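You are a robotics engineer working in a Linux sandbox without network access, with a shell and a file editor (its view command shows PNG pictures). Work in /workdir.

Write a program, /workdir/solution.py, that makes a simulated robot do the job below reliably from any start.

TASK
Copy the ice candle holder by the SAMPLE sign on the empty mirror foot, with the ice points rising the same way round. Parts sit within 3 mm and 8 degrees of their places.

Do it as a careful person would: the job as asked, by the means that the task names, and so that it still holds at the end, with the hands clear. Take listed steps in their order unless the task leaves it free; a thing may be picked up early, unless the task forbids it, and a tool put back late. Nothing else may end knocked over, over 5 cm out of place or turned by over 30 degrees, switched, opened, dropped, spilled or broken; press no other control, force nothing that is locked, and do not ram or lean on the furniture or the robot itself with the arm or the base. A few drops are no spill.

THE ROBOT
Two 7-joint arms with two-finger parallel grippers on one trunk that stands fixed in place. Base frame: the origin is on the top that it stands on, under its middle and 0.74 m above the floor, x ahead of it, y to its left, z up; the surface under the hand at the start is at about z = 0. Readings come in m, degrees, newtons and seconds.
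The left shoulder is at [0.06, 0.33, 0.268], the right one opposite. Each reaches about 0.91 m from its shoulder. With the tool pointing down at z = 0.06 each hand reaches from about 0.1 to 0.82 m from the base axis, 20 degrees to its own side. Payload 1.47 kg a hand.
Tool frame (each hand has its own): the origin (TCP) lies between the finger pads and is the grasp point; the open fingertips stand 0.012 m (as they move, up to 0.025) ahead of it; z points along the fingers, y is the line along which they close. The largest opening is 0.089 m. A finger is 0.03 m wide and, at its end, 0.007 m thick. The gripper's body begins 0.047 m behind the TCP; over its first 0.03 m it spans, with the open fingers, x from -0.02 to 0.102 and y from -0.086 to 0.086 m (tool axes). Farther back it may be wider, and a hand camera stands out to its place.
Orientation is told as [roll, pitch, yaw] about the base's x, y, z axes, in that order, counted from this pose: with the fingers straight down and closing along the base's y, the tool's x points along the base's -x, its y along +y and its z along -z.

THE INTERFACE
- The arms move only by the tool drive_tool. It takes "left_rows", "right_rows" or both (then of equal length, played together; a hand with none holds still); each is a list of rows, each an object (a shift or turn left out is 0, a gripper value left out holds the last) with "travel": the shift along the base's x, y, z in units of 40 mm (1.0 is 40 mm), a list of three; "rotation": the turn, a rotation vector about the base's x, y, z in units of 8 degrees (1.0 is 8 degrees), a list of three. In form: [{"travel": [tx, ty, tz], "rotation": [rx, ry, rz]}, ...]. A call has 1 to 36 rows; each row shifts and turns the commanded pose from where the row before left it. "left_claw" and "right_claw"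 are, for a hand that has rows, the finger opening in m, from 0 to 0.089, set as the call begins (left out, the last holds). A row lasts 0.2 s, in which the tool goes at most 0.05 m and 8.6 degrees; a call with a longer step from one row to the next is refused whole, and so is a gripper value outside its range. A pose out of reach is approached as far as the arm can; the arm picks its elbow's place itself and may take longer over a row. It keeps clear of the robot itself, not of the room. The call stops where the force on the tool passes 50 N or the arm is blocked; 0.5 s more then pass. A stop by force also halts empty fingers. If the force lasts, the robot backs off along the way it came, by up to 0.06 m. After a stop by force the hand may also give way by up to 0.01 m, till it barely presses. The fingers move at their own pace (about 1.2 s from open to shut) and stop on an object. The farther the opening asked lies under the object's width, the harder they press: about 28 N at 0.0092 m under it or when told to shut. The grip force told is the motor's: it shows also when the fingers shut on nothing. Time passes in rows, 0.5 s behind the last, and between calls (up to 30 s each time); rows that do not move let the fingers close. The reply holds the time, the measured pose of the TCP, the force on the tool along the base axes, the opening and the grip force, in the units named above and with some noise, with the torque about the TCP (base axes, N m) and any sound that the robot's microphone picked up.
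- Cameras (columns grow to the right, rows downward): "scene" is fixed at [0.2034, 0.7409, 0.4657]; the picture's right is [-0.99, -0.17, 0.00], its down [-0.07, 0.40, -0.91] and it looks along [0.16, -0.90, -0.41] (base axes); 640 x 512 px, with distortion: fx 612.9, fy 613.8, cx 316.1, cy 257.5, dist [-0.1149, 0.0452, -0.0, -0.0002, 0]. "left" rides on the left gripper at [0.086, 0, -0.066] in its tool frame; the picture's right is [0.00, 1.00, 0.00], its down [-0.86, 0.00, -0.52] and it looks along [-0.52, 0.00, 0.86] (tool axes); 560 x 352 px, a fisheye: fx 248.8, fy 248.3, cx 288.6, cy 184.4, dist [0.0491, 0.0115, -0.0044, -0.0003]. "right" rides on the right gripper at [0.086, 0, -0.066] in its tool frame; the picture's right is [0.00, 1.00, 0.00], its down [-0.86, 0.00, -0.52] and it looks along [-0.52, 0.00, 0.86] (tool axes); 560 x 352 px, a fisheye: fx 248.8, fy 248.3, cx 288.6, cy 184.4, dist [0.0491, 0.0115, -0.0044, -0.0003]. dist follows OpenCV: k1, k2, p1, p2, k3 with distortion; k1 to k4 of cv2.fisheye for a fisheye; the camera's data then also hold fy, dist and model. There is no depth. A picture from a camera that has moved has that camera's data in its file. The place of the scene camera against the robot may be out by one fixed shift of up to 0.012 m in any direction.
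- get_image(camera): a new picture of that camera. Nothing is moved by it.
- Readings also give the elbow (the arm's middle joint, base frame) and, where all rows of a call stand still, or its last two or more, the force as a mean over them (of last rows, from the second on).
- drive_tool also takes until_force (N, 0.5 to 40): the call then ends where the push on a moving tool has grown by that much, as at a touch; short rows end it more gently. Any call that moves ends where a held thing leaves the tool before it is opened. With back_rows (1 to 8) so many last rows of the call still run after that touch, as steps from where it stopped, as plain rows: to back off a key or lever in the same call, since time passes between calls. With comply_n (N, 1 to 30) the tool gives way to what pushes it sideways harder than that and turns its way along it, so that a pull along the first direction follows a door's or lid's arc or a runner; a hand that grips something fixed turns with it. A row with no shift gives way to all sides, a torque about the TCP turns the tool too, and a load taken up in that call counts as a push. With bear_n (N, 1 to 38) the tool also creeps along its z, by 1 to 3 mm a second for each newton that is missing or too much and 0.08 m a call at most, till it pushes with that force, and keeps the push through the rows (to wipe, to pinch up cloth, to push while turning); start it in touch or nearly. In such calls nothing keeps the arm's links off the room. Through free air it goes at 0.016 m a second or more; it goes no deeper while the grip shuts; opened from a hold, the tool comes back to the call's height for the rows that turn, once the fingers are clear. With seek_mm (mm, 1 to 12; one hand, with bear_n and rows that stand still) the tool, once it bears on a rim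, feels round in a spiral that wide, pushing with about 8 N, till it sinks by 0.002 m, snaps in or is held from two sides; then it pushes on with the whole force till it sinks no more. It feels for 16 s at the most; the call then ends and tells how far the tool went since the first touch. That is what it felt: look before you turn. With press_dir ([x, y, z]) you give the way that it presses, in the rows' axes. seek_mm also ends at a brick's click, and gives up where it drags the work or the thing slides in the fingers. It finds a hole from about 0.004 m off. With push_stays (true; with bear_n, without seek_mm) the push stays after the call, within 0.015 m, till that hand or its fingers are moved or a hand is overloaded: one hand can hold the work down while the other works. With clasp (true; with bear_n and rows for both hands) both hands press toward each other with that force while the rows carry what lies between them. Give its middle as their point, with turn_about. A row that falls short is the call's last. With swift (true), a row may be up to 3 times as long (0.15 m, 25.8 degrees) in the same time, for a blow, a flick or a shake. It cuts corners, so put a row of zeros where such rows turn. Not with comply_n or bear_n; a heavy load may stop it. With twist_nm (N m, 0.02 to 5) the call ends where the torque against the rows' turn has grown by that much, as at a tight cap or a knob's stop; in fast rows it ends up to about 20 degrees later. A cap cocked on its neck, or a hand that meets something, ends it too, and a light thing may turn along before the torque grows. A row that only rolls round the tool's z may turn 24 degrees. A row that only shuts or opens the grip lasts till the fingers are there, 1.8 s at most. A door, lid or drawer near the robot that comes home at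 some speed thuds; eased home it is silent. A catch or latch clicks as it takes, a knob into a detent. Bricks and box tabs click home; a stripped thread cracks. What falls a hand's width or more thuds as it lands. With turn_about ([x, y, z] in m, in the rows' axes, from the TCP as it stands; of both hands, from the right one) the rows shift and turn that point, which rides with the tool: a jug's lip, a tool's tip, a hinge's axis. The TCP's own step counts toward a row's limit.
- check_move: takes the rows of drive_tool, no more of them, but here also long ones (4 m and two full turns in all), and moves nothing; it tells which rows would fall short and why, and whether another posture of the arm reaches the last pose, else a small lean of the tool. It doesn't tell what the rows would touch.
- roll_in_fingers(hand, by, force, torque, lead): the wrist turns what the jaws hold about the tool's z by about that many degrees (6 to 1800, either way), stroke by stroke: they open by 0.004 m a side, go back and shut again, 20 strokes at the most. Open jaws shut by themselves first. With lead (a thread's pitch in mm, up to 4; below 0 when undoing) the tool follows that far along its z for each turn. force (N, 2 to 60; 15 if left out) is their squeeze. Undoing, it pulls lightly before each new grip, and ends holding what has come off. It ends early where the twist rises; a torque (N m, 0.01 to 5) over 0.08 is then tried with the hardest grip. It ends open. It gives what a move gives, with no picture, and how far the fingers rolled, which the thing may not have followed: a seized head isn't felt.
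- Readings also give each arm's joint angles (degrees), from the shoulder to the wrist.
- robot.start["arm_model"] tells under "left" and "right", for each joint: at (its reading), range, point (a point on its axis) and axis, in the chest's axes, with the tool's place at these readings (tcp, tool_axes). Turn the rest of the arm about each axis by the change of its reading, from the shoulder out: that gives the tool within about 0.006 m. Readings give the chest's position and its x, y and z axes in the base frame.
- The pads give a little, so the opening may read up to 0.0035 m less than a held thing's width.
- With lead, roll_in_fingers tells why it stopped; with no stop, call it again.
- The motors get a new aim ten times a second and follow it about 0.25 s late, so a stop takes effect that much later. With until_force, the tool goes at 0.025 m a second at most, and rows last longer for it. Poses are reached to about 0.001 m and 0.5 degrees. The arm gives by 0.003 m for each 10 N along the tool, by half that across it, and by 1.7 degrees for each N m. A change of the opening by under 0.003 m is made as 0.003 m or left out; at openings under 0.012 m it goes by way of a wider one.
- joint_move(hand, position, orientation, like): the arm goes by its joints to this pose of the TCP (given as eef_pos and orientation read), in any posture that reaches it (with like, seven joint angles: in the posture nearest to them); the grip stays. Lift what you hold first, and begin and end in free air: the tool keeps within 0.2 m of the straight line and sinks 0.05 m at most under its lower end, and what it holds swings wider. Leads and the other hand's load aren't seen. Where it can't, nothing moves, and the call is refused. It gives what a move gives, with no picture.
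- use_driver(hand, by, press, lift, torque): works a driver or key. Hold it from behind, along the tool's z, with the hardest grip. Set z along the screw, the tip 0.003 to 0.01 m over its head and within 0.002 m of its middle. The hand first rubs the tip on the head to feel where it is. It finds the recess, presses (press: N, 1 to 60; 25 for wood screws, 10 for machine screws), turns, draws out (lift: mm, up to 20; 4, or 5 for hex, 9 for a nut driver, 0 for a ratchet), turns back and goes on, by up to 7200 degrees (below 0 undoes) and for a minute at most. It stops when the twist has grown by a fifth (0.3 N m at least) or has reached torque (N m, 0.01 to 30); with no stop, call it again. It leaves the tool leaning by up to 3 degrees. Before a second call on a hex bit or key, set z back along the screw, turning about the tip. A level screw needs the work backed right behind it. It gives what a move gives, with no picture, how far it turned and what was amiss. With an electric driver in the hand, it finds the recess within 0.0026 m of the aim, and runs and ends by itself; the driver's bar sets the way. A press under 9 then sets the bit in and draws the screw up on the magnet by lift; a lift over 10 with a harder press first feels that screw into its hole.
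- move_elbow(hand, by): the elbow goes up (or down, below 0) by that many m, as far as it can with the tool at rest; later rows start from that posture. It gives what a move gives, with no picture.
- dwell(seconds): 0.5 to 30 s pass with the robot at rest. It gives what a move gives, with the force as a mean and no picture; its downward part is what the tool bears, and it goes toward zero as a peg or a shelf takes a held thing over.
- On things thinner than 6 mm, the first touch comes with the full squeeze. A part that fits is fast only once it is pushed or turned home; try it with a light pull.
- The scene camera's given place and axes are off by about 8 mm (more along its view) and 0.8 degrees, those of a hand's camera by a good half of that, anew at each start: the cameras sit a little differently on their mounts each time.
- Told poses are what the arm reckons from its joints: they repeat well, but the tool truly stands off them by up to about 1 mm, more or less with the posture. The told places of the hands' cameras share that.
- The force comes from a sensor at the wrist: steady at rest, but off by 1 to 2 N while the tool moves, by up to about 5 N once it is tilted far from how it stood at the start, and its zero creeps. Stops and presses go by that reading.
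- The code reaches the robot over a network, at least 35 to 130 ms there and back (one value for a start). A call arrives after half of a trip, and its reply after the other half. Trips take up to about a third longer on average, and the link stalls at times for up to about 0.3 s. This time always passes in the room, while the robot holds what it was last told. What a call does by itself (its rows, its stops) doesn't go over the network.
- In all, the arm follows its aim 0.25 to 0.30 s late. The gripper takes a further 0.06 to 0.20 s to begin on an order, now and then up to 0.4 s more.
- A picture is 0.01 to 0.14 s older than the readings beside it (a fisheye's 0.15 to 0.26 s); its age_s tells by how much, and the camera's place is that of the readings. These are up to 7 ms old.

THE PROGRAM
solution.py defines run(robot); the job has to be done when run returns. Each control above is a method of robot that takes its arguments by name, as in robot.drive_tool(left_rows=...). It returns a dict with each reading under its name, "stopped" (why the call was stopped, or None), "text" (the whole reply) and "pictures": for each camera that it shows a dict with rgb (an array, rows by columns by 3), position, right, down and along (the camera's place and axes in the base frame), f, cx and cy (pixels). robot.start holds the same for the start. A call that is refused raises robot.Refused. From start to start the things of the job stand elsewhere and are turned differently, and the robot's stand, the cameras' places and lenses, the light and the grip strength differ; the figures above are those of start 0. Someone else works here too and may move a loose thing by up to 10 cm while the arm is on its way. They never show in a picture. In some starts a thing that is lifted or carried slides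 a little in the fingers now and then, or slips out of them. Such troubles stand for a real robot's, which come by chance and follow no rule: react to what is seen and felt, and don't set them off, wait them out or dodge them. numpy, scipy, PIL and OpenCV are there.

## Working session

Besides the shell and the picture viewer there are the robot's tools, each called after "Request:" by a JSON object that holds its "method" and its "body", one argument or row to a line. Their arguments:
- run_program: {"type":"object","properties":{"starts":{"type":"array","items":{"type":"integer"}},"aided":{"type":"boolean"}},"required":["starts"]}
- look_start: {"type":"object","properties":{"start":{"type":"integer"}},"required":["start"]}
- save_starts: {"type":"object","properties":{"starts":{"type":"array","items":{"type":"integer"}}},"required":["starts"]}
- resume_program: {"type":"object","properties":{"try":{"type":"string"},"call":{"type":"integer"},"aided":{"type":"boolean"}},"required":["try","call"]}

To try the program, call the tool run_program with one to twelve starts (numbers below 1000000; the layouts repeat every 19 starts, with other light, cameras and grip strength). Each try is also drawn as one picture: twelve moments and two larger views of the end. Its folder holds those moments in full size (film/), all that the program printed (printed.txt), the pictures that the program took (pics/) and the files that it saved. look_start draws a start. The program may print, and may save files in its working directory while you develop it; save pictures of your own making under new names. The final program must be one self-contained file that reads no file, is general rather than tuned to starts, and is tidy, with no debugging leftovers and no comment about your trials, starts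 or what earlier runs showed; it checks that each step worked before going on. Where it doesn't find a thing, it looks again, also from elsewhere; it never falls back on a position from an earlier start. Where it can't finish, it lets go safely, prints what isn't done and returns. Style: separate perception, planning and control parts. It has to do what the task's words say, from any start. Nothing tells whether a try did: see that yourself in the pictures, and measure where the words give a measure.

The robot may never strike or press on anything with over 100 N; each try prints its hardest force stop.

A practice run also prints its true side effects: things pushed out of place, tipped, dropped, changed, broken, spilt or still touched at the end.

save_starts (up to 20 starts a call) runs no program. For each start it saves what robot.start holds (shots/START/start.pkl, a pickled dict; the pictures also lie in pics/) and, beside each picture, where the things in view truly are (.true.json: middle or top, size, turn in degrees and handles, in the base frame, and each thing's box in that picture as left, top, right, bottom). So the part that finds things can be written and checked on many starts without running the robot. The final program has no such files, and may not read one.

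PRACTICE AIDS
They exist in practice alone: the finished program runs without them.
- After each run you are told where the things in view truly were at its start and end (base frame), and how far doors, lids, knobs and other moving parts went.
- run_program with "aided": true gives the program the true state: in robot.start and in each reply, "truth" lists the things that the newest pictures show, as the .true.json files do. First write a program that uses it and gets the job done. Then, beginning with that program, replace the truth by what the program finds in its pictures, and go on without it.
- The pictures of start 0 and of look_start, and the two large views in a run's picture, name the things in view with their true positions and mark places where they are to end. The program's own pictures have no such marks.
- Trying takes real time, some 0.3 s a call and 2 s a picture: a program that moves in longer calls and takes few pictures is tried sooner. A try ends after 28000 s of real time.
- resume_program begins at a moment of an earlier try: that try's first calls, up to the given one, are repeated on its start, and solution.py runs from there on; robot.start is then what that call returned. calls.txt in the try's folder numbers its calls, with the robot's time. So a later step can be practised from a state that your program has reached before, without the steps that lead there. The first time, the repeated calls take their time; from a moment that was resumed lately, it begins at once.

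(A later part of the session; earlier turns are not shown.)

```bash
cd /workdir && cat src/30_planning.py
```

```text
# ======================================================================================
# Planning
# ======================================================================================

CLEAR_HEIGHT = 0.137
PAD_HALF = 0.015
RELEASE_GAP = 0.008
CAMERA_PLACE = np.array([0.086, 0, -0.066])
WORK_AREA = (0.66, 0.58)


def split_turn(tool):
    """A tool's orientation as a yaw and the lean (a rotation vector) that follows it."""
    lean = turn_between(-Z, tool[:3, 2])
    yaw = yaw_of(turn(-lean) @ tool[:3, :3] @ TOOL_DOWN)
    return yaw, turn(-yaw * Z) @ lean


def tool_pose(position, yaw, lean=(0, 0, 0)):
    return pose_of(position, turn(yaw * Z) @ turn(lean) @ TOOL_DOWN)


class Reach:
    """Paths for one arm: round its own column, and the way round that its wrist can wind."""

    def __init__(self, shoulder, side):
        self.column, self.height, self.side = np.array([*shoulder[:2], 0]), shoulder[2], side

    def coordinates(self, tool, near=np.pi):
        """Bearing, radius, height, winding of the wrist (its range is 0 to 2 pi) and lean."""
        x, y, z = tool[:3, 3] - self.column
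        yaw, lean = split_turn(tool)
        bearing = np.arctan2(y, x)
        return np.r_[bearing, np.hypot(x, y), z, near + wrap(self.side * (yaw - bearing) - near), lean]

    def tool(self, coordinates):
        bearing, radius, height, winding = coordinates[:4]
        position = self.column + [radius * np.cos(bearing), radius * np.sin(bearing), height]
        return tool_pose(position, bearing + self.side * winding, coordinates[4:])

    def path(self, start, wrist, waypoints, stride, sweep):
        """Poses through the waypoints, at most a stride and a sweep apart."""
        poses, here = [start], self.coordinates(start, wrist + np.pi)
        for waypoint in waypoints:
            there = self.coordinates(waypoint, here[3])
            if abs(there[3] - here[3]) > 25 * DEG:
                there = self.coordinates(waypoint)
            probe = np.array([self.tool(each) for each in np.linspace(here, there, 9)])
            longest = np.linalg.norm(np.diff(probe[:, :3, 3], axis=0), axis=1).max()
            turns = Rotation.from_matrix(probe[:, :3, :3])
            count = int(8.1 * max(longest / stride, (turns[1:] * turns[:-1].inv()).magnitude().max() / sweep)) + 1
            poses += [self.tool(each) for each in np.linspace(here, there, count + 1)[1:]]
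            here = there
        return poses

    def posture(self, tool):
        """With the elbow up: the wrist's place, its distance from the shoulder, its bend and its winding."""
        wrist = hub = to_world(tool, -WRIST_BACK * Z)
        for _ in range(3):
            arm = wrist - self.column - self.height * Z
            span, outward = np.linalg.norm(arm), unit((hub - self.column) * [1, 1, 0])
            cosine = (FOREARM ** 2 + span ** 2 - UPPER_ARM ** 2) / (2 * FOREARM * span)
            pitch = np.arctan2(arm[2], arm @ outward) - np.arccos(min(cosine, 1)) - FOREARM_KINK
            across = unit((np.cos(pitch) * outward + np.sin(pitch) * Z) @ tool[:3, :2])
            wrist = hub - WRIST_OFFSET * tool[:3, :2] @ across
        bend = tool[:3, 2] @ (np.sin(pitch) * outward - np.cos(pitch) * Z)
        return wrist, span, bend, np.arctan2(across[1], across[0])

    def strain(self, tool, room):
        """A cost for poses near the ends of the arm's range, or in which it comes near the robot or the things."""
        wrist, span, bend, winding = self.posture(tool)
        if room.tree.query(wrist, distance_upper_bound=WRIST_RADIUS)[0] < WRIST_RADIUS or wrist[2] < WRIST_RADIUS:
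            return np.inf
        if not in_work_area(tool):
            return np.inf
        body = np.vstack([wrist, to_world(tool, [-0.1 * Z, -WRIST_BACK * Z, CAMERA_PLACE])])
        crowding = min(flat_distance(body, column).min() for column in room.scene.columns)
        return (span + 3 * ramp(span, 0.54, 0.65) + 3 * ramp(-bend, -0.35, 0.1) + 4 * ramp(-crowding, -0.2, -0.1) ** 2
                + 2 * ramp(abs(winding), 100 * DEG, 175 * DEG) ** 2 + 6 * max(-self.side * body[2, 1] - 0.03, 0))


def hand_corners(opening):
    picks = np.array(list(product((0, 1), repeat=3)))
    return hand_boxes(opening)[:, picks, np.arange(3)].reshape(-1, 3)


def fingertip_corners(opening):
    return hand_corners(opening)[:16]


def in_work_area(tool, corners=hand_corners(WIDEST)):
    """Whether the whole hand is over the near part of the table, away from the walls round it."""
    return np.all(np.abs(to_world(tool, corners)[:, :2]) < WORK_AREA)


def box_distance(points, boxes):
    """The least signed distance from any of the points to any of the boxes."""
    least = np.inf
    for low, high in boxes:
        excess = np.maximum(low - points, points - high)
        outside = np.sqrt((np.maximum(excess, 0) ** 2).sum(1))
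        least = min(least, np.where(outside > 0, outside, excess.max(1)).min(initial=np.inf))
    return least


class Room:
    """The free space round the things, the named parts aside."""

    AMPLE = 0.012

    def __init__(self, scene, *without):
        self.scene = scene
        self.cloud = scene.obstacles(*without)
        self.tree = cKDTree(self.cloud)

    def clearance(self, tool, opening):
        """The gap between the hand and the things (AMPLE at most); below zero if it meets the ground."""
        boxes, corners = hand_boxes(opening), to_world(tool, hand_corners(opening))
        above = corners[:, 2] - self.scene.ground(corners)
        if above.min() < 0.001 or above[8 * FINGER_BOXES:].min() < 0.008:
            return -1.0
        if not self.scene.off_robot(corners[corners[:, 2] < 0.1]).all():
            return -1.0
        points = to_local(tool, self.cloud[self.cloud[:, 2] > corners[:, 2].min() - self.AMPLE])
        low, high = boxes.min((0, 1)) - self.AMPLE, boxes.max((0, 1)) + self.AMPLE
        points = points[np.all((points > low) & (points < high), axis=1)]
        fingers = box_distance(points[np.abs(points[:, 0]) < 0.03], boxes[:FINGER_BOXES])
        body = box_distance(points[points[:, 2] < -0.03], boxes[FINGER_BOXES:])
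        return min(fingers, body - 0.004, self.AMPLE)

    def free_spots(self, near, count=4):
        """Level places with room round them, to set a part down on that comes from near by."""
        spots = GRID[::3, ::3, 0].reshape(-1, 3).copy()
        spots = spots[(spots[:, 0] > 0.24) & (spots[:, 0] < 0.54) & (np.abs(spots[:, 1]) < 0.32)]
        board = self.scene.board
        spots = spots[(board.covers(spots, -0.03) | ~board.covers(spots, 0.04)) & (flat_distance(spots, near) > 0.04)]
        spots[:, 2] = self.scene.ground(spots)
        room = cKDTree(self.cloud[self.cloud[:, 2] > BOARD_TOP + 0.001, :2]).query(spots[:, :2])[0]
        merit = np.minimum(room, 0.06) + 0.015 * board.covers(spots) - 0.04 * flat_distance(spots, near)
        merit[room < 0.03] = -np.inf
        for column in self.scene.columns:
            merit[flat_distance(spots, column) < 0.25] = -np.inf
        chosen = []
        while len(chosen) < count and np.isfinite(merit.max()):
            chosen.append(spots[merit.argmax()])
            merit[flat_distance(spots, chosen[-1]) < 0.08] = -np.inf
        return chosen


def tightness(clearance):
    return 4 * (1 - clearance / Room.AMPLE) ** 3


def raised(tool, opening, load=None):
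    """The pose straight above this one in which the hand and its load clear everything."""
    points = hand_corners(opening) if load is None else np.vstack([hand_corners(opening), load])
    return shifted(tool, max(CLEAR_HEIGHT - to_world(tool, points)[:, 2].min(), 0) * Z)


def survey_poses(side, attempt):
    """Tool poses from which one hand's camera sees its half of the table; others at each attempt."""
    lookouts = ((0.22, 0.12, 10), (0.20, 0.03, 80), (0.38, 0.0, 90), (0.34, 0.25, 110),
                (0.32, 0.14, 180), (0.52, 0.14, 190), (0.38, 0.37, 240))
    shift = np.array([0.015, 0.02, -0.012]) * (attempt % 3)
    return [tool_pose(([x, y, 0.3] + shift) * [1, side, 1], side * (yaw + 8 * (attempt % 4)) * DEG, 15 * DEG * Y)
            @ pose_of(-CAMERA_PLACE) for x, y, yaw in lookouts]


def inspection_poses(centre, reach):
    """Tool poses from which the camera sees the holder from three sides."""
    bearing = reach.coordinates(pose_of(centre, TOOL_DOWN))[0]
    return [tool_pose([*centre[:2], 0.165], bearing + winding * DEG) @ pose_of(0.02 * X) for winding in (60, 180, 300)]


def side_views(point, tool):
    """Tool poses near this one from which the camera sees a point from another direction."""
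    level = tool_pose(point * [1, 1, 0], split_turn(tool)[0])
    poses = [level @ pose_of([-0.04, sideways, 0]) for sideways in (0.06, -0.06)]
    poses += [tool @ pose_of([0, sideways, -0.1]) for sideways in (0.05, -0.05, 0)]
    return [raised(pose, WIDEST) for pose in poses]


@dataclass
class Grasp:
    """The tool's pose in the part's frame, the width held and the opening before."""
    pose: np.ndarray
    width: float
    opening: float
    cost: float

    @property
    def lowest(self):
        """How near the fingers come to the plane of the part's bottom."""
        return to_world(self.pose, fingertip_corners(self.width))[:, 2].min()


def held_length(shape, pose, width):
    """The length over which the pads touch a part."""
    heights = np.arange(*shape.grip_band, 0.0005)
    x, _, z = to_local(pose, heights[:, None] * Z).T
    return 0.0005 * np.sum((np.abs(x) < PAD_HALF) & (z < finger_reach(width)) & (z > finger_reach(width) - 0.04))


def grips_from_above(part):
    """Ways to take an upright part: across its flats, the hand leaning more or less along the pads."""
    shape = part.shape
    width = POINT_WIDTH if part.is_point else 2 * shape.radius
    if part.is_point:
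        yaws, leans, depths = (np.arange(6) + 0.5) * SIXTH, (0, 15, -15, 30, -30, 45, -45), (0.022, 0.017, 0.013)
    else:
        yaws, leans = np.arange(24) * 15 * DEG, (0, 20, -20)
        depths = (0.013,) if shape.grip_band[0] > 0 else (0.009, 0.013)
    for yaw, lean, depth in product(yaws, np.array(leans) * DEG, depths):
        pose = tool_pose((shape.grip_band[1] - depth) * Z, yaw, lean * Y)
        slide = 0.6 * PAD_HALF * np.sin(lean)
        yield pose @ pose_of([-slide, 0, -finger_reach(width)]), width, abs(lean) * (2.5 if part.is_point else 8)


def grips_from_the_side(part, scene):
    """Ways to take a lying part: pads level, the hand leaning along it, fingertips near the ground."""
    shape, axis = part.shape, part.pose[:3, 2]
    level = np.cross(Z, axis) @ part.pose[:3, :3]
    roll = np.arctan2(level[1], level[0]) - np.pi / 2
    if part.is_point:
        roll -= wrap(roll, SIXTH / 2)
    across_flats = part.is_point and abs(wrap(roll + np.pi / 2, SIXTH)) < DEG
    width = POINT_WIDTH if across_flats else 2 * shape.radius
    heights = np.arange(shape.grip_band[0] + 0.007, shape.grip_band[1], 0.005)
    for yaw, lean, height in product((roll, roll + np.pi), np.arange(-120, 121, 10) * DEG, heights):
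        pose = tool_pose(height * Z, yaw, lean * Y)
        down = part.pose[:3, :3] @ pose[:3, 2]
        if down[2] > -0.45:
            continue
        tool = part.pose @ pose @ pose_of(-finger_reach(width) * Z)
        tips = to_world(tool, fingertip_corners(width + 0.008))
        floor = np.maximum(scene.ground(tips), to_world(part.pose, height * Z)[2] - 0.9 * shape.radius)
        up = unit(np.cross(axis, tool[:3, 1]))
        tool = shifted(tool, up / up[2] * (0.0015 - (tips[:, 2] - floor).min()))
        yield inverse(part.pose) @ tool, width, 0.0


def find_grasps(part, room):
    """All grasps with which the open hand fits round the part where it is."""
    grasps = []
    for pose, width, cost in grips_from_above(part) if is_upright(part) else grips_from_the_side(part, room.scene):
        length = held_length(part.shape, pose, width)
        if length < (0.009 if part.is_point else 0.006):
            continue
        if box_distance(to_local(pose, part.shape.surface), hand_boxes(width)[6:]) < 0.002:
            continue
        cost += 80 * max(0.02 - length, 0) + 2 * (1 + (part.pose @ pose)[2, 2])
        choices = []
        for gap, penalty in ((0.018, 0), (0.010, 0.4), (0.005, 1.2)):
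            clearance = room.clearance(part.pose @ pose, width + gap)
            if clearance > 0.0005:
                choices.append(Grasp(pose, width, width + gap, cost + penalty + tightness(clearance)))
            if clearance > 0.008 or clearance < -0.007:
                break
        if choices:
            grasps.append(min(choices, key=lambda grasp: grasp.cost))
    return sorted(grasps, key=lambda grasp: grasp.cost)


def blockers(scene, part):
    """The loose neighbours that keep the hand from a part, the worst first."""
    near = [other for other in scene.parts if other in scene.others(part) and not other.seated
            and flat_distance(other.centre, part.centre) < 0.15]
    most = len(find_grasps(part, Room(scene, part, *near)))
    left = {other: len(find_grasps(part, Room(scene, part, *set(near) - {other}))) for other in near}
    return sorted((other for other in near if left[other] < most), key=left.get)


def is_upright(part):
    return tilt_of(part.pose) < 40 * DEG


SEAT, STAND, LAY = "seat", "stand", "lay"


@dataclass
class Transfer:
    """One part taken with one grasp to its seat, or to a free spot to stand or lie there."""
    part: Thing
    hand: str
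    grasp: Grasp
    origin: np.ndarray
    goal: np.ndarray
    purpose: str
    cost: float

    def lifted(self, pose):
        """The tool's pose that holds the part high above this pose of it."""
        return raised(pose @ self.grasp.pose, self.grasp.width, to_local(self.grasp.pose, self.part.shape.surface))

    def way_there(self):
        pick = self.origin @ self.grasp.pose
        return [raised(pick, WIDEST), pick]

    def way_on(self):
        return [self.lifted(self.origin), self.lifted(self.goal), self.goal @ self.grasp.pose]

    def likeness(self):
        """Keys that are the same for transfers that begin, or end, in a like posture."""
        return [(self.hand, end, *np.rint(tool[:2, 3] / 0.1), *np.rint(3 * tool[:2, 2]), *np.rint(tool[:2, 1]))
                for end, tool in enumerate((self.origin @ self.grasp.pose, self.goal @ self.grasp.pose))]


def goals_for(scene, part, grasp, purpose, spots):
    """The poses in which a part may be let go from this grasp."""
    if purpose == SEAT:
        if grasp.lowest < part.seat_depth + (-0.003 if part is scene.light else 0.002):
            return []
        count = 6 if part.is_point else 24
        return [scene.seat_pose(part) @ upright((0, 0, 0), k * 2 * np.pi / count) for k in range(count)]
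    if purpose == STAND:
        return [upright(spot, yaw) for spot in spots for yaw in np.arange(12) * 30 * DEG if grasp.lowest > 0.003]
    roll = np.pi - np.arctan2(part.pose[2, 1], part.pose[2, 0])
    roll -= wrap(roll, SIXTH) * part.is_point
    return [shifted(pose, spot) @ upright((0, 0, 0), roll) for spot in spots for pose in resting_poses(part)[1:25:2]]


def cost_of_raising(room, part, reaches):
    """What it will cost to take a lying part with the hand leaning over its top, so as to stand it up."""
    yaw, place = np.arctan2(part.pose[1, 2], part.pose[0, 2]), part.centre + 0.022 * Z
    tools = (tool_pose(place, yaw, 60 * DEG * Y), tool_pose(place, yaw + np.pi, -30 * DEG * Y))
    return min(10, *(2 * tightness(room.clearance(tool, 2 * part.shape.radius + 0.01)) + reach.strain(tool, room)
                     for tool in tools for reach in reaches.values()))


def plan_transfers(room, part, grasps, purpose, reaches):
    """Transfers that seat the part, stand it up or lay it elsewhere."""
    scene, spots = room.scene, room.free_spots(part.centre)
    transfers, known, later, used = [], {}, {}, 0
    for grasp in grasps:
        pick = part.pose @ grasp.pose
        at_pick = {hand: reach.strain(pick, room) for hand, reach in reaches.items()}
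        drop = max(part.seat_depth + 0.002 - grasp.lowest, 0) * (purpose == SEAT)
        before = len(transfers)
        for goal in goals_for(scene, part, grasp, purpose, spots):
            place = shifted(goal @ grasp.pose, drop * Z)
            key = np.rint(place * 1000).astype(int).tobytes()
            if key not in known:
                clearance = room.clearance(place, grasp.width + RELEASE_GAP)
                fits = clearance > (0.0015 if purpose == SEAT else 0.005)
                known[key] = {hand: tightness(clearance) + 2 * (1 + place[2, 2]) + reach.strain(place, room)
                              for hand, reach in reaches.items() if fits}
            if purpose == LAY and goal.tobytes() not in later:
                later[goal.tobytes()] = cost_of_raising(room, replace(part, pose=goal), reaches)
            way = 2 * flat_distance(pick[:3, 3], place[:3, 3]) + 0.1 * (1 - pick[:3, 1] @ place[:3, 1])
            for hand, at_place in known[key].items():
                cost = grasp.cost + at_pick[hand] + at_place + way + later.get(goal.tobytes(), 0)
                if np.isfinite(cost):
                    transfers.append(Transfer(part, hand, grasp, part.pose, goal, purpose, cost))
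        used += len(transfers) > before
        if used == 90:
            break
    return transfers


def next_try(touches, tool):
    """The sideways offset at which to try a seat next, given the offsets and heights of the misses so far.

    The search spreads from the spot where the part slid deepest, and farther along the camera's view than across.
    """
    offsets, heights = np.array([offset for offset, _ in touches]), np.array([height for _, height in touches])
    centre = offsets[heights.argmin()] * (np.ptp(heights) > 0.0007)
    axes = turn(split_turn(tool)[0] * Z)
    spots = 0.0012 * np.array([(i + j % 2 / 2, 0.87 * j, 0) for i, j in product(range(-5, 6), repeat=2)]) @ axes.T
    spots = spots[cKDTree(offsets).query(spots)[0] > 0.0006]
    return spots[np.linalg.norm((spots - 1.3 * centre) @ axes * [0.65, 1, 0], axis=1).argmin()]


def purposes_for(scene, part):
    """What is best done with a part, best first. A lying cup has no safe stand but its seat."""
    return (SEAT, STAND) if is_upright(part) else (SEAT, STAND, LAY) if part is scene.cup else (STAND, LAY)
```

```bash
cd /workdir && cat src/40_control.py src/50_job.py dev/debug_tail.py; cat dev/mk.sh dev/ed.py dev/p.sh dev/pk.sh
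```

```text
# ======================================================================================
# Control
# ======================================================================================

def rows_along(poses):
    return [{"travel": ((b - a)[:3, 3] / 0.04).tolist(),
             "rotation": (turn_vector(b[:3, :3] @ a[:3, :3].T) / (8 * DEG)).tolist()}
            for a, b in zip(poses, poses[1:])]


class Arm:
    """One arm with its gripper and its camera."""

    def __init__(self, robot, readings, hand):
        self.robot, self.readings, self.hand = robot, readings, hand
        shoulder = np.add(robot.start["chest position"], robot.start["arm_model"][hand]["point"][0])
        self.reach = Reach(shoulder, SIDE[hand])
        self.camera = Camera()
        self.rest = self.reach.tool([SIDE[hand] * 18 * DEG, 0.38, 0.33, np.pi, 0, 0, 0])
        self.aim, self.aim_readings = self.tool, 1

    def reading(self, name):
        return np.asarray(self.readings[f"{self.hand}_{name}"], float)

    @property
    def tool(self):
        turned = Rotation.from_euler("xyz", self.reading("orientation"), degrees=True)
        return pose_of(self.reading("eef_pos"), turned.as_matrix() @ TOOL_DOWN)

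    @property
    def opening(self):
        return float(self.reading("grip_width"))

    def is_at(self, pose, distance=0.002, angle=1.2 * DEG):
        error = inverse(pose) @ self.tool
        return np.linalg.norm(error[:3, 3]) < distance and np.linalg.norm(turn_vector(error[:3, :3])) < angle

    def track(self, aim, stopped):
        """Rows count from the commanded pose, round which the tool comes to rest: average the readings."""
        self.aim_readings = min(self.aim_readings + 1, 5) if self.is_at(aim) and not stopped else 1
        error = inverse(aim) @ self.tool
        self.aim = nudged(aim, np.r_[error[:3, 3], turn_vector(error[:3, :3])] / self.aim_readings, aim)

    def path(self, waypoints, stride, sweep):
        return self.reach.path(self.aim, self.reading("joint angles")[6] * DEG, waypoints, stride, sweep)

    def play(self, rows, opening=None, **options):
        """Play rows; returns whether they were stopped."""
        if opening is not None:
            options[f"{self.hand}_claw"] = float(np.clip(opening, 0, WIDEST))
        for first in range(0, len(rows), 36):
            try:
                reply = self.robot.drive_tool(**{f"{self.hand}_rows": rows[first:first + 36]}, **options)
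            except self.robot.Refused as refusal:
                raise Trouble(f"a move was refused ({refusal})") from None
            self.readings.update(reply)
            if reply["stopped"]:
                note("stopped", reply["stopped"][:110] * ("as much as was asked" not in reply["stopped"]), self.reading("wrist_force"), self.reading("wrist_torque"))
                return True
        return False

    def drive(self, waypoints, stride, sweep, **options):
        stopped = self.play(rows_along(self.path(waypoints, stride, sweep)) + [{}] * 2, **options)
        self.track(waypoints[-1], stopped)
        return stopped

    def can_follow(self, waypoints):
        poses = self.path(waypoints, 0.12, 35 * DEG)
        if not all(in_work_area(pose) for pose in poses[1:]):
            note("check area")
            return False
        rows = rows_along(poses)
        try:
            text = self.robot.check_move(**{f"{self.hand}_rows": rows})["text"]
            if "fall short" in text:
                note("check", self.hand, len(rows), text[:130])
            return "fall short" not in text
        except self.robot.Refused as refusal:
            note("check refused", str(refusal))
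            return False

    def move(self, *waypoints, stride=0.045, opening=None):
        """Go through the waypoints and come to rest; returns whether the last one was reached."""
        stopped = self.drive(waypoints, stride, 8 * DEG, opening=opening)
        if not stopped and not self.is_at(waypoints[-1]):
            note("short", (self.tool - waypoints[-1])[:3, 3] * 1000, self.reading("wrist_force"), self.readings["text"][:200])
            stopped = self.drive(waypoints[-1:], stride, 8 * DEG)
            note("moved again", (self.tool - waypoints[-1])[:3, 3] * 1000, self.reading("joint angles"), self.reading("wrist_force"), self.readings["text"][:200])
        return not stopped and self.is_at(waypoints[-1], 0.005, 2.5 * DEG)

    def go(self, *waypoints, **options):
        if not self.move(*waypoints, **options):
            raise Trouble(f"the {self.hand} arm was stopped on its way")

    def feel(self, target, stride, force):
        """Go to a pose unless the hand or its load touches something; returns whether it did."""
        return self.drive([target], stride, 2 * DEG, until_force=force)

    def set_opening(self, opening):
        self.play([{}] * 3, opening)
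        for _ in range(4):
            before = self.opening
            self.play([{}])
            if abs(self.opening - before) < 0.0005:
                break

    def look(self):
        picture = self.robot.get_image(camera=self.hand)["pictures"][self.hand]
        return View(picture, self.camera, self.tool, self.opening)

    def rise(self):
        target = raised(self.aim, self.opening)
        if not self.is_at(target, 0.003):
            self.move(target, stride=0.02)

    def raise_elbow(self):
        """Bring the elbow back over the line from shoulder to hand, from which it drifts in long moves."""
        outward = unit((to_world(self.aim, -WRIST_BACK * Z) - self.reach.column) * [1, 1, 0])
        if abs((self.reading("elbow") - self.reach.column) @ np.cross(Z, outward)) > 0.08:
            note("elbow", self.hand, self.reading("elbow"), self.reading("joint angles"))
            with suppress(self.robot.Refused):
                self.readings.update(self.robot.move_elbow(hand=self.hand, by=0.2))
            note("elbow now", self.reading("elbow"), self.reading("joint angles"), (self.tool - self.aim)[:3, 3] * 1000)
            self.track(self.aim, True)

    def park(self):
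        if not self.is_at(self.rest, 0.02, 10 * DEG):
            self.rise()
            self.move(self.rest)
            self.raise_elbow()


class Handling:
    """Carries out one transfer, and checks each step by sight and touch."""

    def __init__(self, arm, scene, transfer):
        self.arm, self.scene, self.transfer, self.part = arm, scene, transfer, transfer.part
        self.gripped = None

    @property
    def grasp(self):
        return self.transfer.grasp

    @property
    def holding(self):
        return self.gripped is not None and self.arm.opening > self.gripped - 0.005

    @property
    def load(self):
        return replace(self.part, pose=self.arm.aim @ inverse(self.grasp.pose))

    def perform(self):
        self.approach()
        self.take()
        self.carry()
        if self.transfer.purpose == SEAT:
            self.insert()
        else:
            self.set_down()

    def relocate(self, views):
        self.scene.watch(views[-1])
        self.part.pose = self.transfer.origin = locate_closely(self.part, views, self.scene.others(self.part))

    def hover(self):
        """The tool's pose with the fingertips just above the part."""
        tool = self.part.pose @ self.grasp.pose
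        tips = to_world(tool, fingertip_corners(self.grasp.opening))
        return shifted(tool, (self.part.surface[:, 2].max() + 0.006 - tips[:, 2].min()) * Z)

    def approach(self):
        """Bring the open hand over the part, looking at it from two sides on the way."""
        arm, way = self.arm, self.transfer.way_there()
        lookout = next((pose for pose in side_views(self.part.centre, way[-1]) if arm.can_follow([pose, *way])), way[0])
        arm.go(lookout, opening=WIDEST)
        views = [arm.look()]
        self.relocate(views)
        arm.go(self.transfer.way_there()[0], opening=self.grasp.opening)
        arm.go(self.hover(), stride=0.02)
        self.relocate(views + [arm.look()])
        if Room(self.scene, self.part).clearance(shifted(self.part.pose @ self.grasp.pose, 0.002 * Z), self.grasp.opening) < -0.001:
            raise Trouble(f"there is no room for the fingers at the {self.part.name}")

    def take(self):
        arm, tool = self.arm, self.part.pose @ self.grasp.pose
        arm.go(self.hover(), stride=0.01)
        if arm.feel(tool, 0.004, 4) and not arm.is_at(tool, 0.004, 2 * DEG):
            raise Trouble(f"the fingers met something at the {self.part.name}")
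        held = inverse(arm.tool) @ self.part.pose
        self.grasp.pose = inverse(pose_of(held[:3, 3] * [1, 0, 1], self.grasp.pose[:3, :3].T))
        arm.set_opening(self.grasp.width - 0.011)
        note("grip", arm.opening, self.grasp.width, (arm.tool - tool)[:3, 3] * 1000, arm.reading("wrist_force"))
        if not -0.0045 < arm.opening - self.grasp.width < 0.004:
            arm.set_opening(self.grasp.opening)
            raise Trouble(f"the fingers did not close on the {self.part.name}")
        self.gripped, self.part.pose = arm.opening, None

    def bring(self, *waypoints, stride):
        """Move with the part and make sure that it came along."""
        arrived = self.arm.move(*waypoints, stride=stride)
        if not self.holding:
            raise Trouble(f"the {self.part.name} slipped out of the fingers")
        if not arrived:
            raise Trouble(f"the arm was stopped with the {self.part.name}")

    def over_goal(self, height):
        return shifted(self.transfer.goal @ self.grasp.pose, height * Z)

    def carry(self):
        self.bring(self.transfer.lifted(self.transfer.origin), stride=0.015)
        self.bring(self.transfer.lifted(self.transfer.goal), stride=0.03)

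    def measure(self):
        """See how the part now sits in the fingers, and where its seat is."""
        view, scene, transfer = self.arm.look(), self.scene, self.transfer
        self.grasp.pose = inverse(locate_in_hand(self.part, inverse(self.grasp.pose), view))
        view.held = (self.part.name, inverse(self.grasp.pose))
        if transfer.purpose == SEAT:
            on_foot = inverse(scene.foot.pose) @ transfer.goal
            scene.follow_foot([view], [self.load])
            transfer.goal = scene.foot.pose @ on_foot
        else:
            scene.watch(view)

    def lower(self, offset, force, stride=0.001):
        """Lower the part till it touches; returns how far it then is above its goal."""
        self.arm.feel(shifted(self.over_goal(-0.003), offset), stride, force)
        if not self.holding:
            raise Trouble(f"the {self.part.name} slipped out of the fingers")
        note("down", (self.arm.tool - self.over_goal(0))[:3, 3] * 1000)
        return (self.arm.tool - self.over_goal(0))[2, 3]

    def feel_in(self, tries):
        """Lower the part into its seat; where it lands on the rim, try a little beside."""
        depth, offset, touches = self.part.seat_depth, np.zeros(3), []
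        for _ in range(tries):
            self.bring(shifted(self.over_goal(depth + 0.004), offset), stride=0.01)
            height = self.lower(offset, 6)
            if 0.003 < height < depth - 0.001:
                height = self.lower(offset, 8)
            if height < depth / 2:
                return True
            touches.append((offset, height))
            offset = next_try(touches, self.arm.aim)
            self.bring(shifted(self.arm.aim, max(depth + 0.004 - height, 0.002) * Z), stride=0.005)
        return False

    def insert(self):
        self.measure()
        for tries in (3, 8, 16):
            self.bring(self.over_goal(self.part.seat_depth + 0.012), stride=0.02)
            self.measure()
            if self.feel_in(tries):
                break
        else:
            raise Trouble(f"the {self.part.name} does not go into its seat")
        self.part.seated = True
        view = self.let_go()
        self.scene.follow_foot([view])
        self.scene.watch(view)

    def set_down(self):
        for height in (0.02, 0.005):
            self.measure()
            self.bring(self.over_goal(height), stride=0.02)
        if self.lower(np.zeros(3), 3) > 0.006:
            raise Trouble(f"the {self.part.name} met something on its way down")
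        self.scene.watch(self.let_go())

    def divert(self, goal):
        """Take the part to another goal and lower it there till it rests."""
        self.transfer = replace(self.transfer, origin=self.load.pose, goal=goal, purpose=STAND)
        self.carry()
        self.lower(np.zeros(3), 3, stride=0.004)

    def let_go(self):
        self.arm.set_opening(self.arm.opening + RELEASE_GAP)
        self.gripped, self.part.pose = None, self.transfer.goal
        self.arm.rise()
        return self.arm.look()


# ======================================================================================
# The job
# ======================================================================================

MOST_ATTEMPTS = 6
MOST_SURVEYS = 8


class Job:
    def __init__(self, robot):
        readings = dict(robot.start)
        self.arms = {hand: Arm(robot, readings, hand) for hand in HANDS}
        self.reaches = {hand: arm.reach for hand, arm in self.arms.items()}
        self.scene = scene = Scene([np.zeros(3)] + [reach.column for reach in self.reaches.values()])
        # The two tallest points come last, as they would be in the way of the hand.
        self.order = (*scene.points[:4], scene.cup, scene.light, *scene.points[4:])
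        self.hand, self.surveys, self.attempts = "left", 0, Counter()

    def take_turn(self, hand):
        self.arms[OTHER[hand]].park()
        self.hand = hand
        self.arms[hand].raise_elbow()
        return self.arms[hand]

    def survey(self):
        self.surveys += 1
        views = []
        for hand in (self.hand, OTHER[self.hand]):
            arm, own = self.take_turn(hand), []
            arm.rise()
            for pose in survey_poses(SIDE[hand], self.surveys - 1):
                arm.move(pose, opening=WIDEST)
                own.append(arm.look())
                arm.raise_elbow()
            arm.camera.learn_tints(own)
            views += own
        self.scene.update(views)
        for part in self.scene.parts + [self.scene.foot]: note("found", part)

    def first_reachable(self, transfers, way):
        """The cheapest transfer whose way the arm can follow; after a miss, unlike ones come first."""
        options, misses = [(transfer, transfer.likeness()) for transfer in transfers], Counter()
        for _ in range(min(len(options), 40)):
            costs = [transfer.cost + 0.15 * (transfer.hand != self.hand) + 0.5 * misses[keys[0]] + 0.5 * misses[keys[1]]
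                     for transfer, keys in options]
            transfer, keys = options.pop(np.argmin(costs))
            if self.take_turn(transfer.hand).can_follow(way(transfer)):
                return transfer
            misses.update(keys)
        return None

    def transfer_for(self, part, purposes):
        room = Room(self.scene, part)
        grasps = find_grasps(part, room)
        for purpose in purposes:
            transfers = plan_transfers(room, part, grasps, purpose, self.reaches)
            transfer = self.first_reachable(transfers, lambda each: each.way_there() + each.way_on())
            note("plan", part.name, purpose, len(transfers), transfer)
            if transfer:
                return transfer
        return None

    def choose(self, part):
        """A transfer that brings the part nearer to its seat, or else one that takes a neighbour away."""
        scene = self.scene
        if transfer := self.transfer_for(part, purposes_for(scene, part)):
            return transfer
        for other in blockers(scene, part):
            if transfer := self.transfer_for(other, [each for each in purposes_for(scene, other) if each != SEAT]):
                return transfer
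        raise Trouble(f"neither hand can take the {part.name}")

    def put_aside(self, handling):
        """Free the hand: set its load down on a free spot, or else where it came from."""
        arm, room, origin = handling.arm, Room(self.scene, handling.part), handling.transfer.origin
        transfers = plan_transfers(room, handling.load, [handling.grasp], STAND, {arm.hand: arm.reach})
        aside = self.first_reachable(transfers, Transfer.way_on)
        note("aside", aside)
        for goal in [aside.goal, origin] if aside else [origin]:
            with suppress(Trouble):
                handling.divert(goal)
                break
        handling.let_go()

    def advance(self, part):
        self.attempts[part] += 1
        if part.pose is None:
            raise Trouble(f"the {part.name} is not in sight")
        transfer = self.choose(part)
        handling = Handling(self.arms[transfer.hand], self.scene, transfer)
        try:
            handling.perform()
        except Trouble as trouble:
            note("TROUBLE", str(trouble))
            if handling.holding:
                self.put_aside(handling)
            raise

    def next_part(self):
        scene = self.scene
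        return next((part for part in self.order if not part.seated and self.attempts[part] < MOST_ATTEMPTS
                     and (part is not scene.light or scene.cup.seated)), None)

    def inspect(self):
        """Look at the holder from three sides and make sure that the parts are in their seats."""
        arm, scene, views = self.take_turn(self.hand), self.scene, []
        for pose in inspection_poses(scene.foot.centre, arm.reach):
            arm.move(pose, opening=WIDEST)
            views.append(arm.look())
        scene.follow_foot(views)
        astray = [part for part in scene.seated if not scene.shows_seated(part, views)]
        for part in astray:
            part.pose, part.seated = None, False
        if astray:
            raise Trouble(f"the {astray[0].name} does not show in its seat")

    def build(self):
        """Seat part after part; after any setback, look at the whole table anew."""
        while self.surveys < MOST_SURVEYS:
            try:
                self.survey()
                while part := self.next_part():
                    self.advance(part)
                self.inspect()
                break
            except Trouble as trouble:
                print(f"Setback: {trouble}.")

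    def finish(self):
        for hand in (self.hand, OTHER[self.hand]):
            with suppress(Trouble):
                self.arms[hand].park()
        missing = [part.name for part in self.scene.parts if not part.seated]
        print(f"Not done. Not in place: {', '.join(missing)}." if missing else "The candle holder is built.")


def run(robot):
    job = Job(robot)
    job.build()
    job.finish()


# ---- development hooks ----
import pickle, time, traceback
_LOG = {"views": [], "truth": {}, "job": None, "t0": time.time()}
def _true(part):
    for t in _LOG["truth"].values():
        if part.is_point and "ice point" in t["name"] and abs(t["size"][2] - part.shape.length) < .002: return t
        if not part.is_point and part.name in t["name"]: return t
def _fmt(v):
    if isinstance(v, Thing):
        t = _true(v)
        if v.pose is None: return v.name + " nowhere"
        return f"{v.name[:9]} at {_fmt(v.centre*1000)} tilt {tilt_of(v.pose)/DEG:.1f}" + (f" | err {_fmt((v.centre - t['centre'])*1000)} true tilt {t['tilt']}" + (f" yawerr {wrap(yaw_of(v.pose)/DEG - t['yaw'], 60):.0f}" if v.is_point and t['tilt'] < 10 else "") if t else "")
    if isinstance(v, Transfer):
        w = v.way_there() + v.way_on(); d = lambda p: f"{_fmt(p[:3,3]*1000)} yaw {split_turn(p)[0]/DEG:.0f} lean {_fmt(split_turn(p)[1][:2]/DEG)}"
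        return f"{v.hand} {v.purpose} cost {v.cost:.2f} open {v.grasp.opening:.3f} len {held_length(v.part.shape, v.grasp.pose, v.grasp.width):.3f} pick {d(w[1])} place {d(w[-1])}"
    if isinstance(v, np.ndarray): return "[" + " ".join(("%.2f" if abs(x) < 1 else "%.1f") % x for x in v.ravel()) + "]"
    if isinstance(v, (float, np.floating)): return "%.4g" % v
    return str(v)
_print = print
_LOG["said"] = []
def print(*values, **k):
    _LOG["said"].append(" ".join(map(str, values))); note("PRINT", *values)
def note(*values):
    if values[0] == "option" or values[0] == "seated?" and not values[1].seated and values[2] < 0.33: return
    _print("%5.0f v%d" % (_LOG["job"].arms["left"].readings["clock"], len(_LOG["views"]) - 1), *map(_fmt, values), flush=True, file=_LOG.setdefault("file", None) or _LOG.__setitem__("file", open("notes.txt", "w")) or _LOG["file"])
class _Spy:
    def __init__(self, robot): self._r = robot
    def __getattr__(self, name):
        f = getattr(self._r, name)
        if name not in ("get_image", "drive_tool", "dwell", "joint_move"): return f
        def call(**k):
            r = f(**k)
            for t in r.get("truth") or []: _LOG["truth"][t["name"], tuple(t.get("size", ()))] = t
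            if name == "get_image": _LOG["pic"] = dict(r["pictures"][k["camera"]], cam=k["camera"])
            for line in r["text"].split("\n"):
                if "sound" in line or "heard" in line: note("SOUND", line)
            return r
        return call
_look = Arm.look
def _spy_look(self):
    v = _look(self); sc = _LOG["job"].scene
    rec = dict(pic=_LOG["pic"], tool=v.tool, opening=v.opening, truth=list(_LOG["truth"].values()), foot=sc.foot.pose,
               parts={p.name: (p.pose, p.seated) for p in sc.parts}, clock=self.readings["clock"], view=v, corr=self.camera.correction.copy(), nominal=_LOG.get("nominal"))
    _LOG["views"].append(rec)
    for old in _LOG["views"][:-3]:
        if "view" in old: old["held"] = getattr(old.pop("view"), "held", None)
    return v
Arm.look = _spy_look
_take = Handling.take
def _spy_take(self):
    _take(self); _LOG["nominal"] = (self.part.name, inverse(self.grasp.pose))
Handling.take = _spy_take
_init = Job.__init__
def _spy_init(self, robot):
    _init(self, robot); _LOG["job"] = self
Job.__init__ = _spy_init
_run = run
def run(robot):
    try: _run(_Spy(robot))
    except Exception: print("CRASH", traceback.format_exc())
    job = _LOG["job"]
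    for old in _LOG["views"]:
        if "view" in old: old["held"] = getattr(old.pop("view"), "held", None)
    sc = job.scene
    pickle.dump(dict(views=_LOG["views"], cams={h: vars(a.camera) for h, a in job.arms.items()}, sample=sc.sample, seats={p.name: p.seat for p in sc.parts},
                     blocks={k: b and (b.pose, b.size) for k, b in [("board", sc.board), ("stand", sc.stand), ("sign", sc.sign)] + list(enumerate(sc.racks))}), open("log.pkl", "wb"))
    _print("real %.0f s, %d pictures" % (time.time() - _LOG["t0"], len(_LOG["views"])), " | ".join(_LOG["said"])[-700:])
cd /workdir; cat src/[0-9]*.py > dev/built.py; cat src/[0-9]*.py dev/debug_tail.py $1 > solution.py; python3 -c "import solution"
M='/workdir/src/10_models.py'; P='/workdir/src/20_perception.py'; L='/workdir/src/30_planning.py'; C='/workdir/src/40_control.py'; J='/workdir/src/50_job.py'; D='/workdir/dev/debug_tail.py'
def sub(f, a, b):
    s=open(f).read(); assert s.count(a)==1, (f,s.count(a),a); open(f,'w').write(s.replace(a,b))
def between(f, a, b, new):
    s=open(f).read(); assert s.count(a)==1,(f,s.count(a),a); i=s.index(a); j=s.index(b,i+1) if b else len(s); open(f,'w').write(s[:i]+new+s[j:])
# usage: p.sh RUN [grep pattern] [width]
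f=/workdir/runs/$1/notes.txt; [ -f $f ] || f=/workdir/runs/$1/printed.txt
grep -v '^$' $f | grep -E "${2:-.}" | sed 's/ ice point//; s/true tilt/tt/; s/^ *//' | cut -c1-${3:-200}
for r in "$@"; do printf "$r: "; sh /workdir/dev/p.sh $r " plan | down |TROUBLE" 200 | awk '/ plan /{ if ($0 !~ /None/) {p=""; for(i=4;i<9;i++) if ($i=="seat"||$i=="stand"||$i=="lay") {p=$i;break}; printf " | %s%s", $4, (p=="seat"?"":"/" p)}; next} /TROUBLE/{printf " !%s", $(NF-1) "_" $NF; next} / down /{gsub(/\]/,"",$NF); printf " %.1f", $NF}'; echo; done
```

View /workdir/start0/pics/000_scene.png

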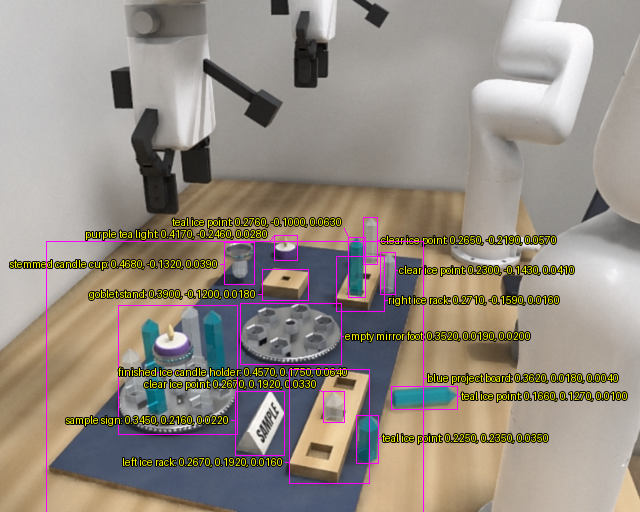

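```bash
cd /workdir && ls runs | tail -30; ls dev; cat dev/lg.py dev/sv.py dev/so.py dev/t21.py dev/t17.py; sh dev/pk.sh $(ls runs | grep ^009)
```

```text
002_start0
003_start18
004_start0
004_start1
004_start2
004_start3
004_start4
004_start5
004_start6
004_start7
004_start8
004_start9
005_start0
006_start0
007_start0
007_start1
008_start2
008_start3
008_start4
008_start5
008_start6
008_start7
009_start10
009_start11
009_start12
009_start13
009_start14
009_start15
009_start16
009_start17
base.py
built.py
cal.pkl
cal0.pkl
core0.py
data.py
debug_tail.py
ed.py
lg.py
lib.py
mk.sh
mont.py
p.sh
pk.sh
so.py
sv.py
t1.py
t10.py
t11.py
t12.py
t13.py
t14.py
t15.py
t16.py
t17.py
t18.py
t19.py
t2.py
t20.py
t21.py
t22.py
t3.py
t4.py
t5.py
t6.py
t7.py
t8.py
t9.py
x1.py
from lib import *
np.set_printoptions(suppress=True,linewidth=200,precision=2)
class Log:
    def __init__(s,d):
        s.d=pickle.load(open(glob.glob(f'/workdir/runs/{d}/log.pkl')[0],'rb')); s.cams={}; s.R=s.d['views']; s.c={}
        for h in HANDS: s.cams[h]=Camera(); vars(s.cams[h]).update(s.d['cams'][h])
    def __getitem__(s,i):
        if i not in s.c:
            r=s.R[i]; import copy; cam=copy.copy(s.cams[r['pic']['cam']]); cam.correction=r.get('corr',cam.correction); cam.mounts=[]; s.c[i]=View(r['pic'],cam,r['tool'],r['opening'])
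        return s.c[i]
    def scene(s,i):
        sc=Scene(COLS); r=s.R[i]; b={k:v and Block(*v) for k,v in s.d['blocks'].items()}
        sc.board,sc.stand,sc.sign=b['board'],b['stand'],b['sign']; sc.racks=[b[k] for k in (0,1) if k in b]
        sc.foot.pose=r['foot']; sc.sample=s.d['sample']
        for p in sc.parts: p.pose,p.seated=r['parts'][p.name]; p.seat=s.d['seats'][p.name]
        sc.sample_parts=[Thing("sample",p.shape,p.colour,sc.sample@p.seat) for p in sc.parts]+[Thing("sample",sc.foot.shape,"clear",sc.sample)]
        return sc
if __name__=='__main__':
    L=Log(sys.argv[1]); ims=[]
    for i in map(int,sys.argv[2:]):
        sc=L.scene(i); th=[(p.shape,p.pose) for p in sc.parts+[sc.foot] if p.pose is not None]
        h=L.R[i].get('held')
        if h: th.append(([p for p in sc.parts if p.name==h[0]][0].shape,L[i].tool@h[1]))
        ims.append(draw(L[i],th,scale=2))
    mont(ims,'/workdir/v/a.png',2,0.75)
# survey regression: sv.py [runs...]
from lg import *
import built, os
from multiprocessing import Pool
def surveys(run):
    ends=[int(l.split()[1][1:]) for l in open(f'/workdir/runs/{run}/printed.txt') if ' survey foot' in l]
    return [(run,e) for e in ends]
def load(run,e):
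    if run.startswith('sv'):
        views,_=pickle.load(open(f'/tmp/{run}.pkl','rb')); return views,Scene(COLS),truth(int(run[2:]))
    L=Log(run); views=[]; cams={h:Camera() for h in HANDS}
    for i in range(e-13,e+1):
        r=L.R[i]; views.append(View(r['pic'],cams[r['pic']['cam']],r['tool'],r['opening']))
    for c in cams.values(): c.learn_tints([v for v in views if v.camera is c])
    return views,(Scene(COLS) if e==13 else L.scene(e)),(L.R[e]['truth'] or (truth(int(run.split('start')[1])) if e==13 else None))
def one(job):
    out=[]; built.note=lambda *a: out.append(a)
    views,sc,T=load(*job); t=time.time(); s=f'{job} '
    try: sc.update(views)
    except Trouble as e: return s+'TROUBLE '+str(e)
    worst=0
    for p in sc.parts+[sc.foot]:
        if p.pose is None: s+=f'\n   MISSING {p.name}'; continue
        try: tr,e=terr(p,T)
        except Exception: continue
        if np.abs(e).max()>3 or abs(tilt_of(p.pose)/DEG-tr['tilt'])>6: s+=f'\n   BAD {p.name} {e} tilt {tilt_of(p.pose)/DEG:.0f} true {tr["tilt"]}'
        worst=max(worst,np.abs(e).max())
    opts=[]
    for a in out:
        if a[0]=='option':
            try: tr,e=terr(a[1],T); opts.append((a[1].name[:9],np.abs(e).max()<5 and abs(tilt_of(a[1].pose)/DEG-tr['tilt'])<15,a[2],a[3],tr['tilt'],job,a[1].pose))
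            except Exception: pass
    pickle.dump(opts,open(f'/tmp/opt_{job[0]}_{job[1]}.pkl','wb'))
    return s+f' worst {worst:.1f} blocks {len(sc.blocks)} {time.time()-t:.0f}s'
if __name__=='__main__':
    jobs=[]
    for a in sys.argv[1:]:
        a,*k=a.split(':'); js=[(a,0)] if a.startswith('sv') else surveys(a)
        jobs+=[js[int(i)] for i in k] if k else js
    with Pool(2) as p:
        for r in p.imap(one,jobs): print(r,flush=True)
import glob,pickle,numpy as np
O=sum((pickle.load(open(f,'rb')) for f in glob.glob('/tmp/opt_*.pkl')),[])
for n in sorted({o[0] for o in O}):
    best={}
    for o in O:
        if o[0]==n and o[1] and o[2]+o[3]>sum(best.get(o[5],(0,))): best[o[5]]=o[2:4]
    g=np.array(list(best.values())); b=np.array([o[2:4] for o in O if o[0]==n and not o[1]]).reshape(-1,2)
    print(n,'true',len(g),'outline %.2f-%.2f'%(g[:,0].min(),g[:,0].max()),'agree %.2f-%.2f'%(g[:,1].min(),g[:,1].max()),'sum %.2f'%g.sum(1).min(),'| false',len(b),np.round(b[np.argsort(-b.sum(1))[:3]],2).tolist())
from t20 import *
from multiprocessing import Pool
import built
def one(k):
    d=D[k]; p=parts[d['name']]; v=d['view']; out=[]; built.note=lambda *a: out.append(a); rng=np.random.default_rng(k); nom=d['nominal']
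    now=locate_in_hand(p,nom,v); kept,best=out[-1][3:5]
    down=-v.tool[2,:3]*[1,0,1]; res=[]
    for ch in ([*(-rng.uniform(.003,.013)*down),0,0,0],[0,0,0,0,rng.choice([-1,1])*rng.uniform(4,10)*DEG,0]):
        n2=locate_in_hand(p,nudged(nom,ch,pad_frame(v.opening)),v); res+=[out[-1][3],np.linalg.norm((n2-nom)[:3,3])*1000]
    return d['run'][9:],d['i'],p.name[:9],d['first'],kept,best,np.linalg.norm((now-nom)[:3,3])*1000,*res
if __name__=='__main__':
  with Pool(2) as P: R=P.map(one,[k for k,d in enumerate(D) if still(d)])
  for g in ('cle','mm tea','candle','tea light'):
    for f in (True,False):
      a=np.array([r[4:] for r in R if g in r[2] and r[3]==f]); q=lambda c: np.percentile(a[:,c],[0,50,100])
      print(g,'high' if f else 'near',len(a),'kept',q(0),'gain',np.percentile(a[:,1]-a[:,0],[50,100]),'err',q(2)[1:],'| slide kept',q(3)[1:],'err',q(4)[1:],'| pivot kept',q(5)[1:],'err',q(6)[1:])
  for r in R:
    if max(r[6],r[8],r[10])>2.5: print(r[:4],np.array(r[4:]))
from lg import *
import os
if not os.path.exists('/tmp/held.pkl'):
    D=[]
    for run in [f'009_start{s}' for s in range(10,18)]:
        L=Log(run)
        for i,r in enumerate(L.R):
            if r.get('held'): D.append(dict(run=run,i=i,name=r['held'][0],view=L[i],nominal=r['nominal'][1],held=r['held'][1],truth=r['truth'],first=not L.R[i-1].get('held'),second=not L.R[i-2].get('held')))
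    pickle.dump(D,open('/tmp/held.pkl','wb'))
D=pickle.load(open('/tmp/held.pkl','rb'))
if __name__=='__main__':
  D=[d for d in D if d['name']=='candle cup' and (d['first'] or d['second'])]
  def groups(q):
    ro,rr,rf,zf,rw,zw,rs,zs=q
    stem = [(zs-.013, PEG_LENGTH), (rs, .0225), (rs, 0.038), (0.009, 0.047)]
    w=circle(rw,zw,40)
    return [Edges.lathe(stem,24,SMOOTH),Edges.lathe([(ro,CUP_HEIGHT-.0005),(ro,CUP_HEIGHT)],40,SMOOTH),Edges.loop(circle(rr,CUP_HEIGHT,40),RIDGE),Edges.loop(circle(rf,zf,40),CREASE),Edges.loop(w,CREASE,unit(w*[1,1,0]))]
  def shape(q,k=None):
    s=cup_shape(); s.hollow=(0.0205,0.0505); g=groups(q); s.edges=Edges.joined(g if k is None else [g[k]]); return s
  q=np.array([.0229,.0215,.0205,.051,.0225,.047,.012,.022]); q0=q.copy()
  for it in range(4):
    S=shape(q); obs=[]; frames=[]
    for d in D:
        v=d['view']; fr=v.tool@pose_of((finger_reach(v.opening)-.008)*Z)
        f=fit_edges(S,v.tool@d['nominal'],[v],(0.001,0.001,0.001,0.005,0.02,0.005),fr); d['fit']=f; frames.append(fr)
        pts,found,n,w=sight_edges(v,S,f.pose,3,())
        idx=cKDTree(S.edges.middle).query(pts)[1]; obs.append((idx,found,n,w))
    def err(x):
        m=Edges.joined(groups(x[:8])).middle; out=[(x[:8]-q0)/0.001]
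        for d,fr,(idx,found,n,w),c in zip(D,frames,obs,x[8:].reshape(-1,6)):
            v=d['view']; out+=[((v.project(to_world(nudged(v.tool@d['nominal'],c,fr),m[idx]))-found)*n).sum(1)*np.sqrt(w),c/[.0004,.0004,.0004,.005,.01,.001]]
        return np.concatenate(out)
    x=least_squares(err,np.r_[q,np.zeros(6*len(D))],x_scale=1e-3,loss='soft_l1',f_scale=.7,max_nfev=8).x; q=x[:8]; print(q*1000,np.mean([d['fit'].agreement for d in D]))
  print(x[8:].reshape(-1,6)*[1e3,1e3,1e3,57,57,57])
  ims=[draw(d['view'],[(S,d['fit'].pose)],to_world(d['view'].tool,0.03*Z),3,80) for d in D[::5]]
  mont(ims,'/workdir/v/a.png',3,1)
009_start10:  | 42 0.9 | 54 0.3 | 66 1.6 | 78 !the_fingers | 78 6.7 6.6 7.6 7.6 0.6 | candle 8.5 8.5 8.7 8.6 8.3 8.3 10.9 10.9 11.1 11.1 10.6 10.6 10.9 10.9 10.5 10.5 9.7 9.8 9.1 9.0 8.2 8.6 1.2 | tea -2.5 | 90 0.3 | 102 15.8 16.1 16.3 17.5 17.5 17.6 17.8 17.7 17.5 17.5 17.6 17.6 17.7 18.1 17.7 17.5 17.3 17.4 17.4 17.4 17.3 17.3 17.4 17.3 17.2 17.3 17.7 !its_seat -3.5 | 102/stand 2.1 | 102 17.9 18.1 18.1 17.8 18.0 17.8 18.0 17.7 18.1 18.0 18.0 17.6 17.5 17.4 17.7 17.6 17.4 17.5 17.6 17.5 17.5 17.5 17.3 17.3 17.7 17.8 17.6 !its_seat -3.2
009_start11:  | 42 0.7 | 54 8.9 10.3 0.7 | 66 1.3 | 78 1.3 | candle 9.1 9.0 8.9 8.7 8.4 8.3 8.6 8.6 8.8 8.8 8.3 8.5 8.6 8.6 8.6 8.6 8.6 8.7 8.4 8.4 8.6 8.7 10.2 10.1 10.1 10.1 9.8 9.8 10.1 10.1 10.2 10.3 10.1 10.0 10.2 10.2 10.3 10.3 9.4 9.4 -0.6 | tea 1.7 | 90 9.9 9.7 10.3 9.2 9.4 9.6 9.3 9.4 9.4 9.2 8.6 8.6 8.8 8.9 9.1 9.0 9.3 8.9 8.9 8.6 8.6 8.2 8.2 7.9 7.8 7.6 7.7 7.6 7.6 7.9 7.9 8.8 8.1 8.1 9.1 !its_seat 0.9 | 90/lay 1.6 | 90/stand 1.3 | 90 1.5 | 102 1.8
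009_start12:  | 42/lay -0.5 | 42/stand 1.5 | 42 8.6 8.5 9.3 0.2 | 54/stand !its_way | 54/stand !its_way | 54/stand !its_way | 54/stand !its_way | 54/stand !its_way | 54/stand !its_way | 90/stand 2.6 | 66/lay 1.8 | 66/stand 1.6 | 66 -2.5 | 78 0.3 | candle 0.7 | tea 1.0 | 90 0.5 | 102 9.7 9.9 1.6
009_start13:  | 42 8.5 8.2 9.5 0.6 | 54 8.3 1.0 | 66 1.1 | 78 1.4 | candle 1.5 | tea 1.6 | 90 0.6 | 102 1.1
009_start14:  | 42 8.1 0.7 | 54/lay 1.0 | 54/stand 2.7 | 54 8.5 8.3 10.0 0.8 | 66 1.4 | 78 0.8 | candle 10.4 10.2 10.4 10.4 9.9 9.9 10.4 10.5 10.6 10.6 10.4 10.3 10.5 10.4 10.5 10.5 -1.3 | tea 2.4 | 90 0.4 | 102 1.1
009_start15:  | 42 3.8 3.8 | 54 1.1 | 66 0.7 | 78/stand !its_way | 78/stand !its_way | 78/stand 5.4 | 78 !the_fingers | 78 2.6 | candle 9.4 9.3 9.4 9.4 9.2 9.2 -3.7 | tea -1.9 | 90 0.7 | 102 2.6
009_start16:  | 42 7.9 7.8 8.9 -0.1 | 54 8.4 8.4 8.6 8.8 0.6 | 66 1.5 | 78 1.0 | candle 2.3 | tea 0.5 | 90 10.3 10.1 10.6 10.5 10.6 10.5 10.4 10.3 10.7 10.5 10.3 10.2 10.3 10.5 10.3 9.9 10.6 10.0 10.3 10.3 9.9 8.5 8.4 1.5 | 102 0.8
009_start17:  | 42 9.6 11.8 1.7 | 54 8.5 1.0 | 66 1.1 | 78 0.6 | candle 1.7 | tea 1.0 | 90 0.9 | 102 8.8 11.5 1.7
```

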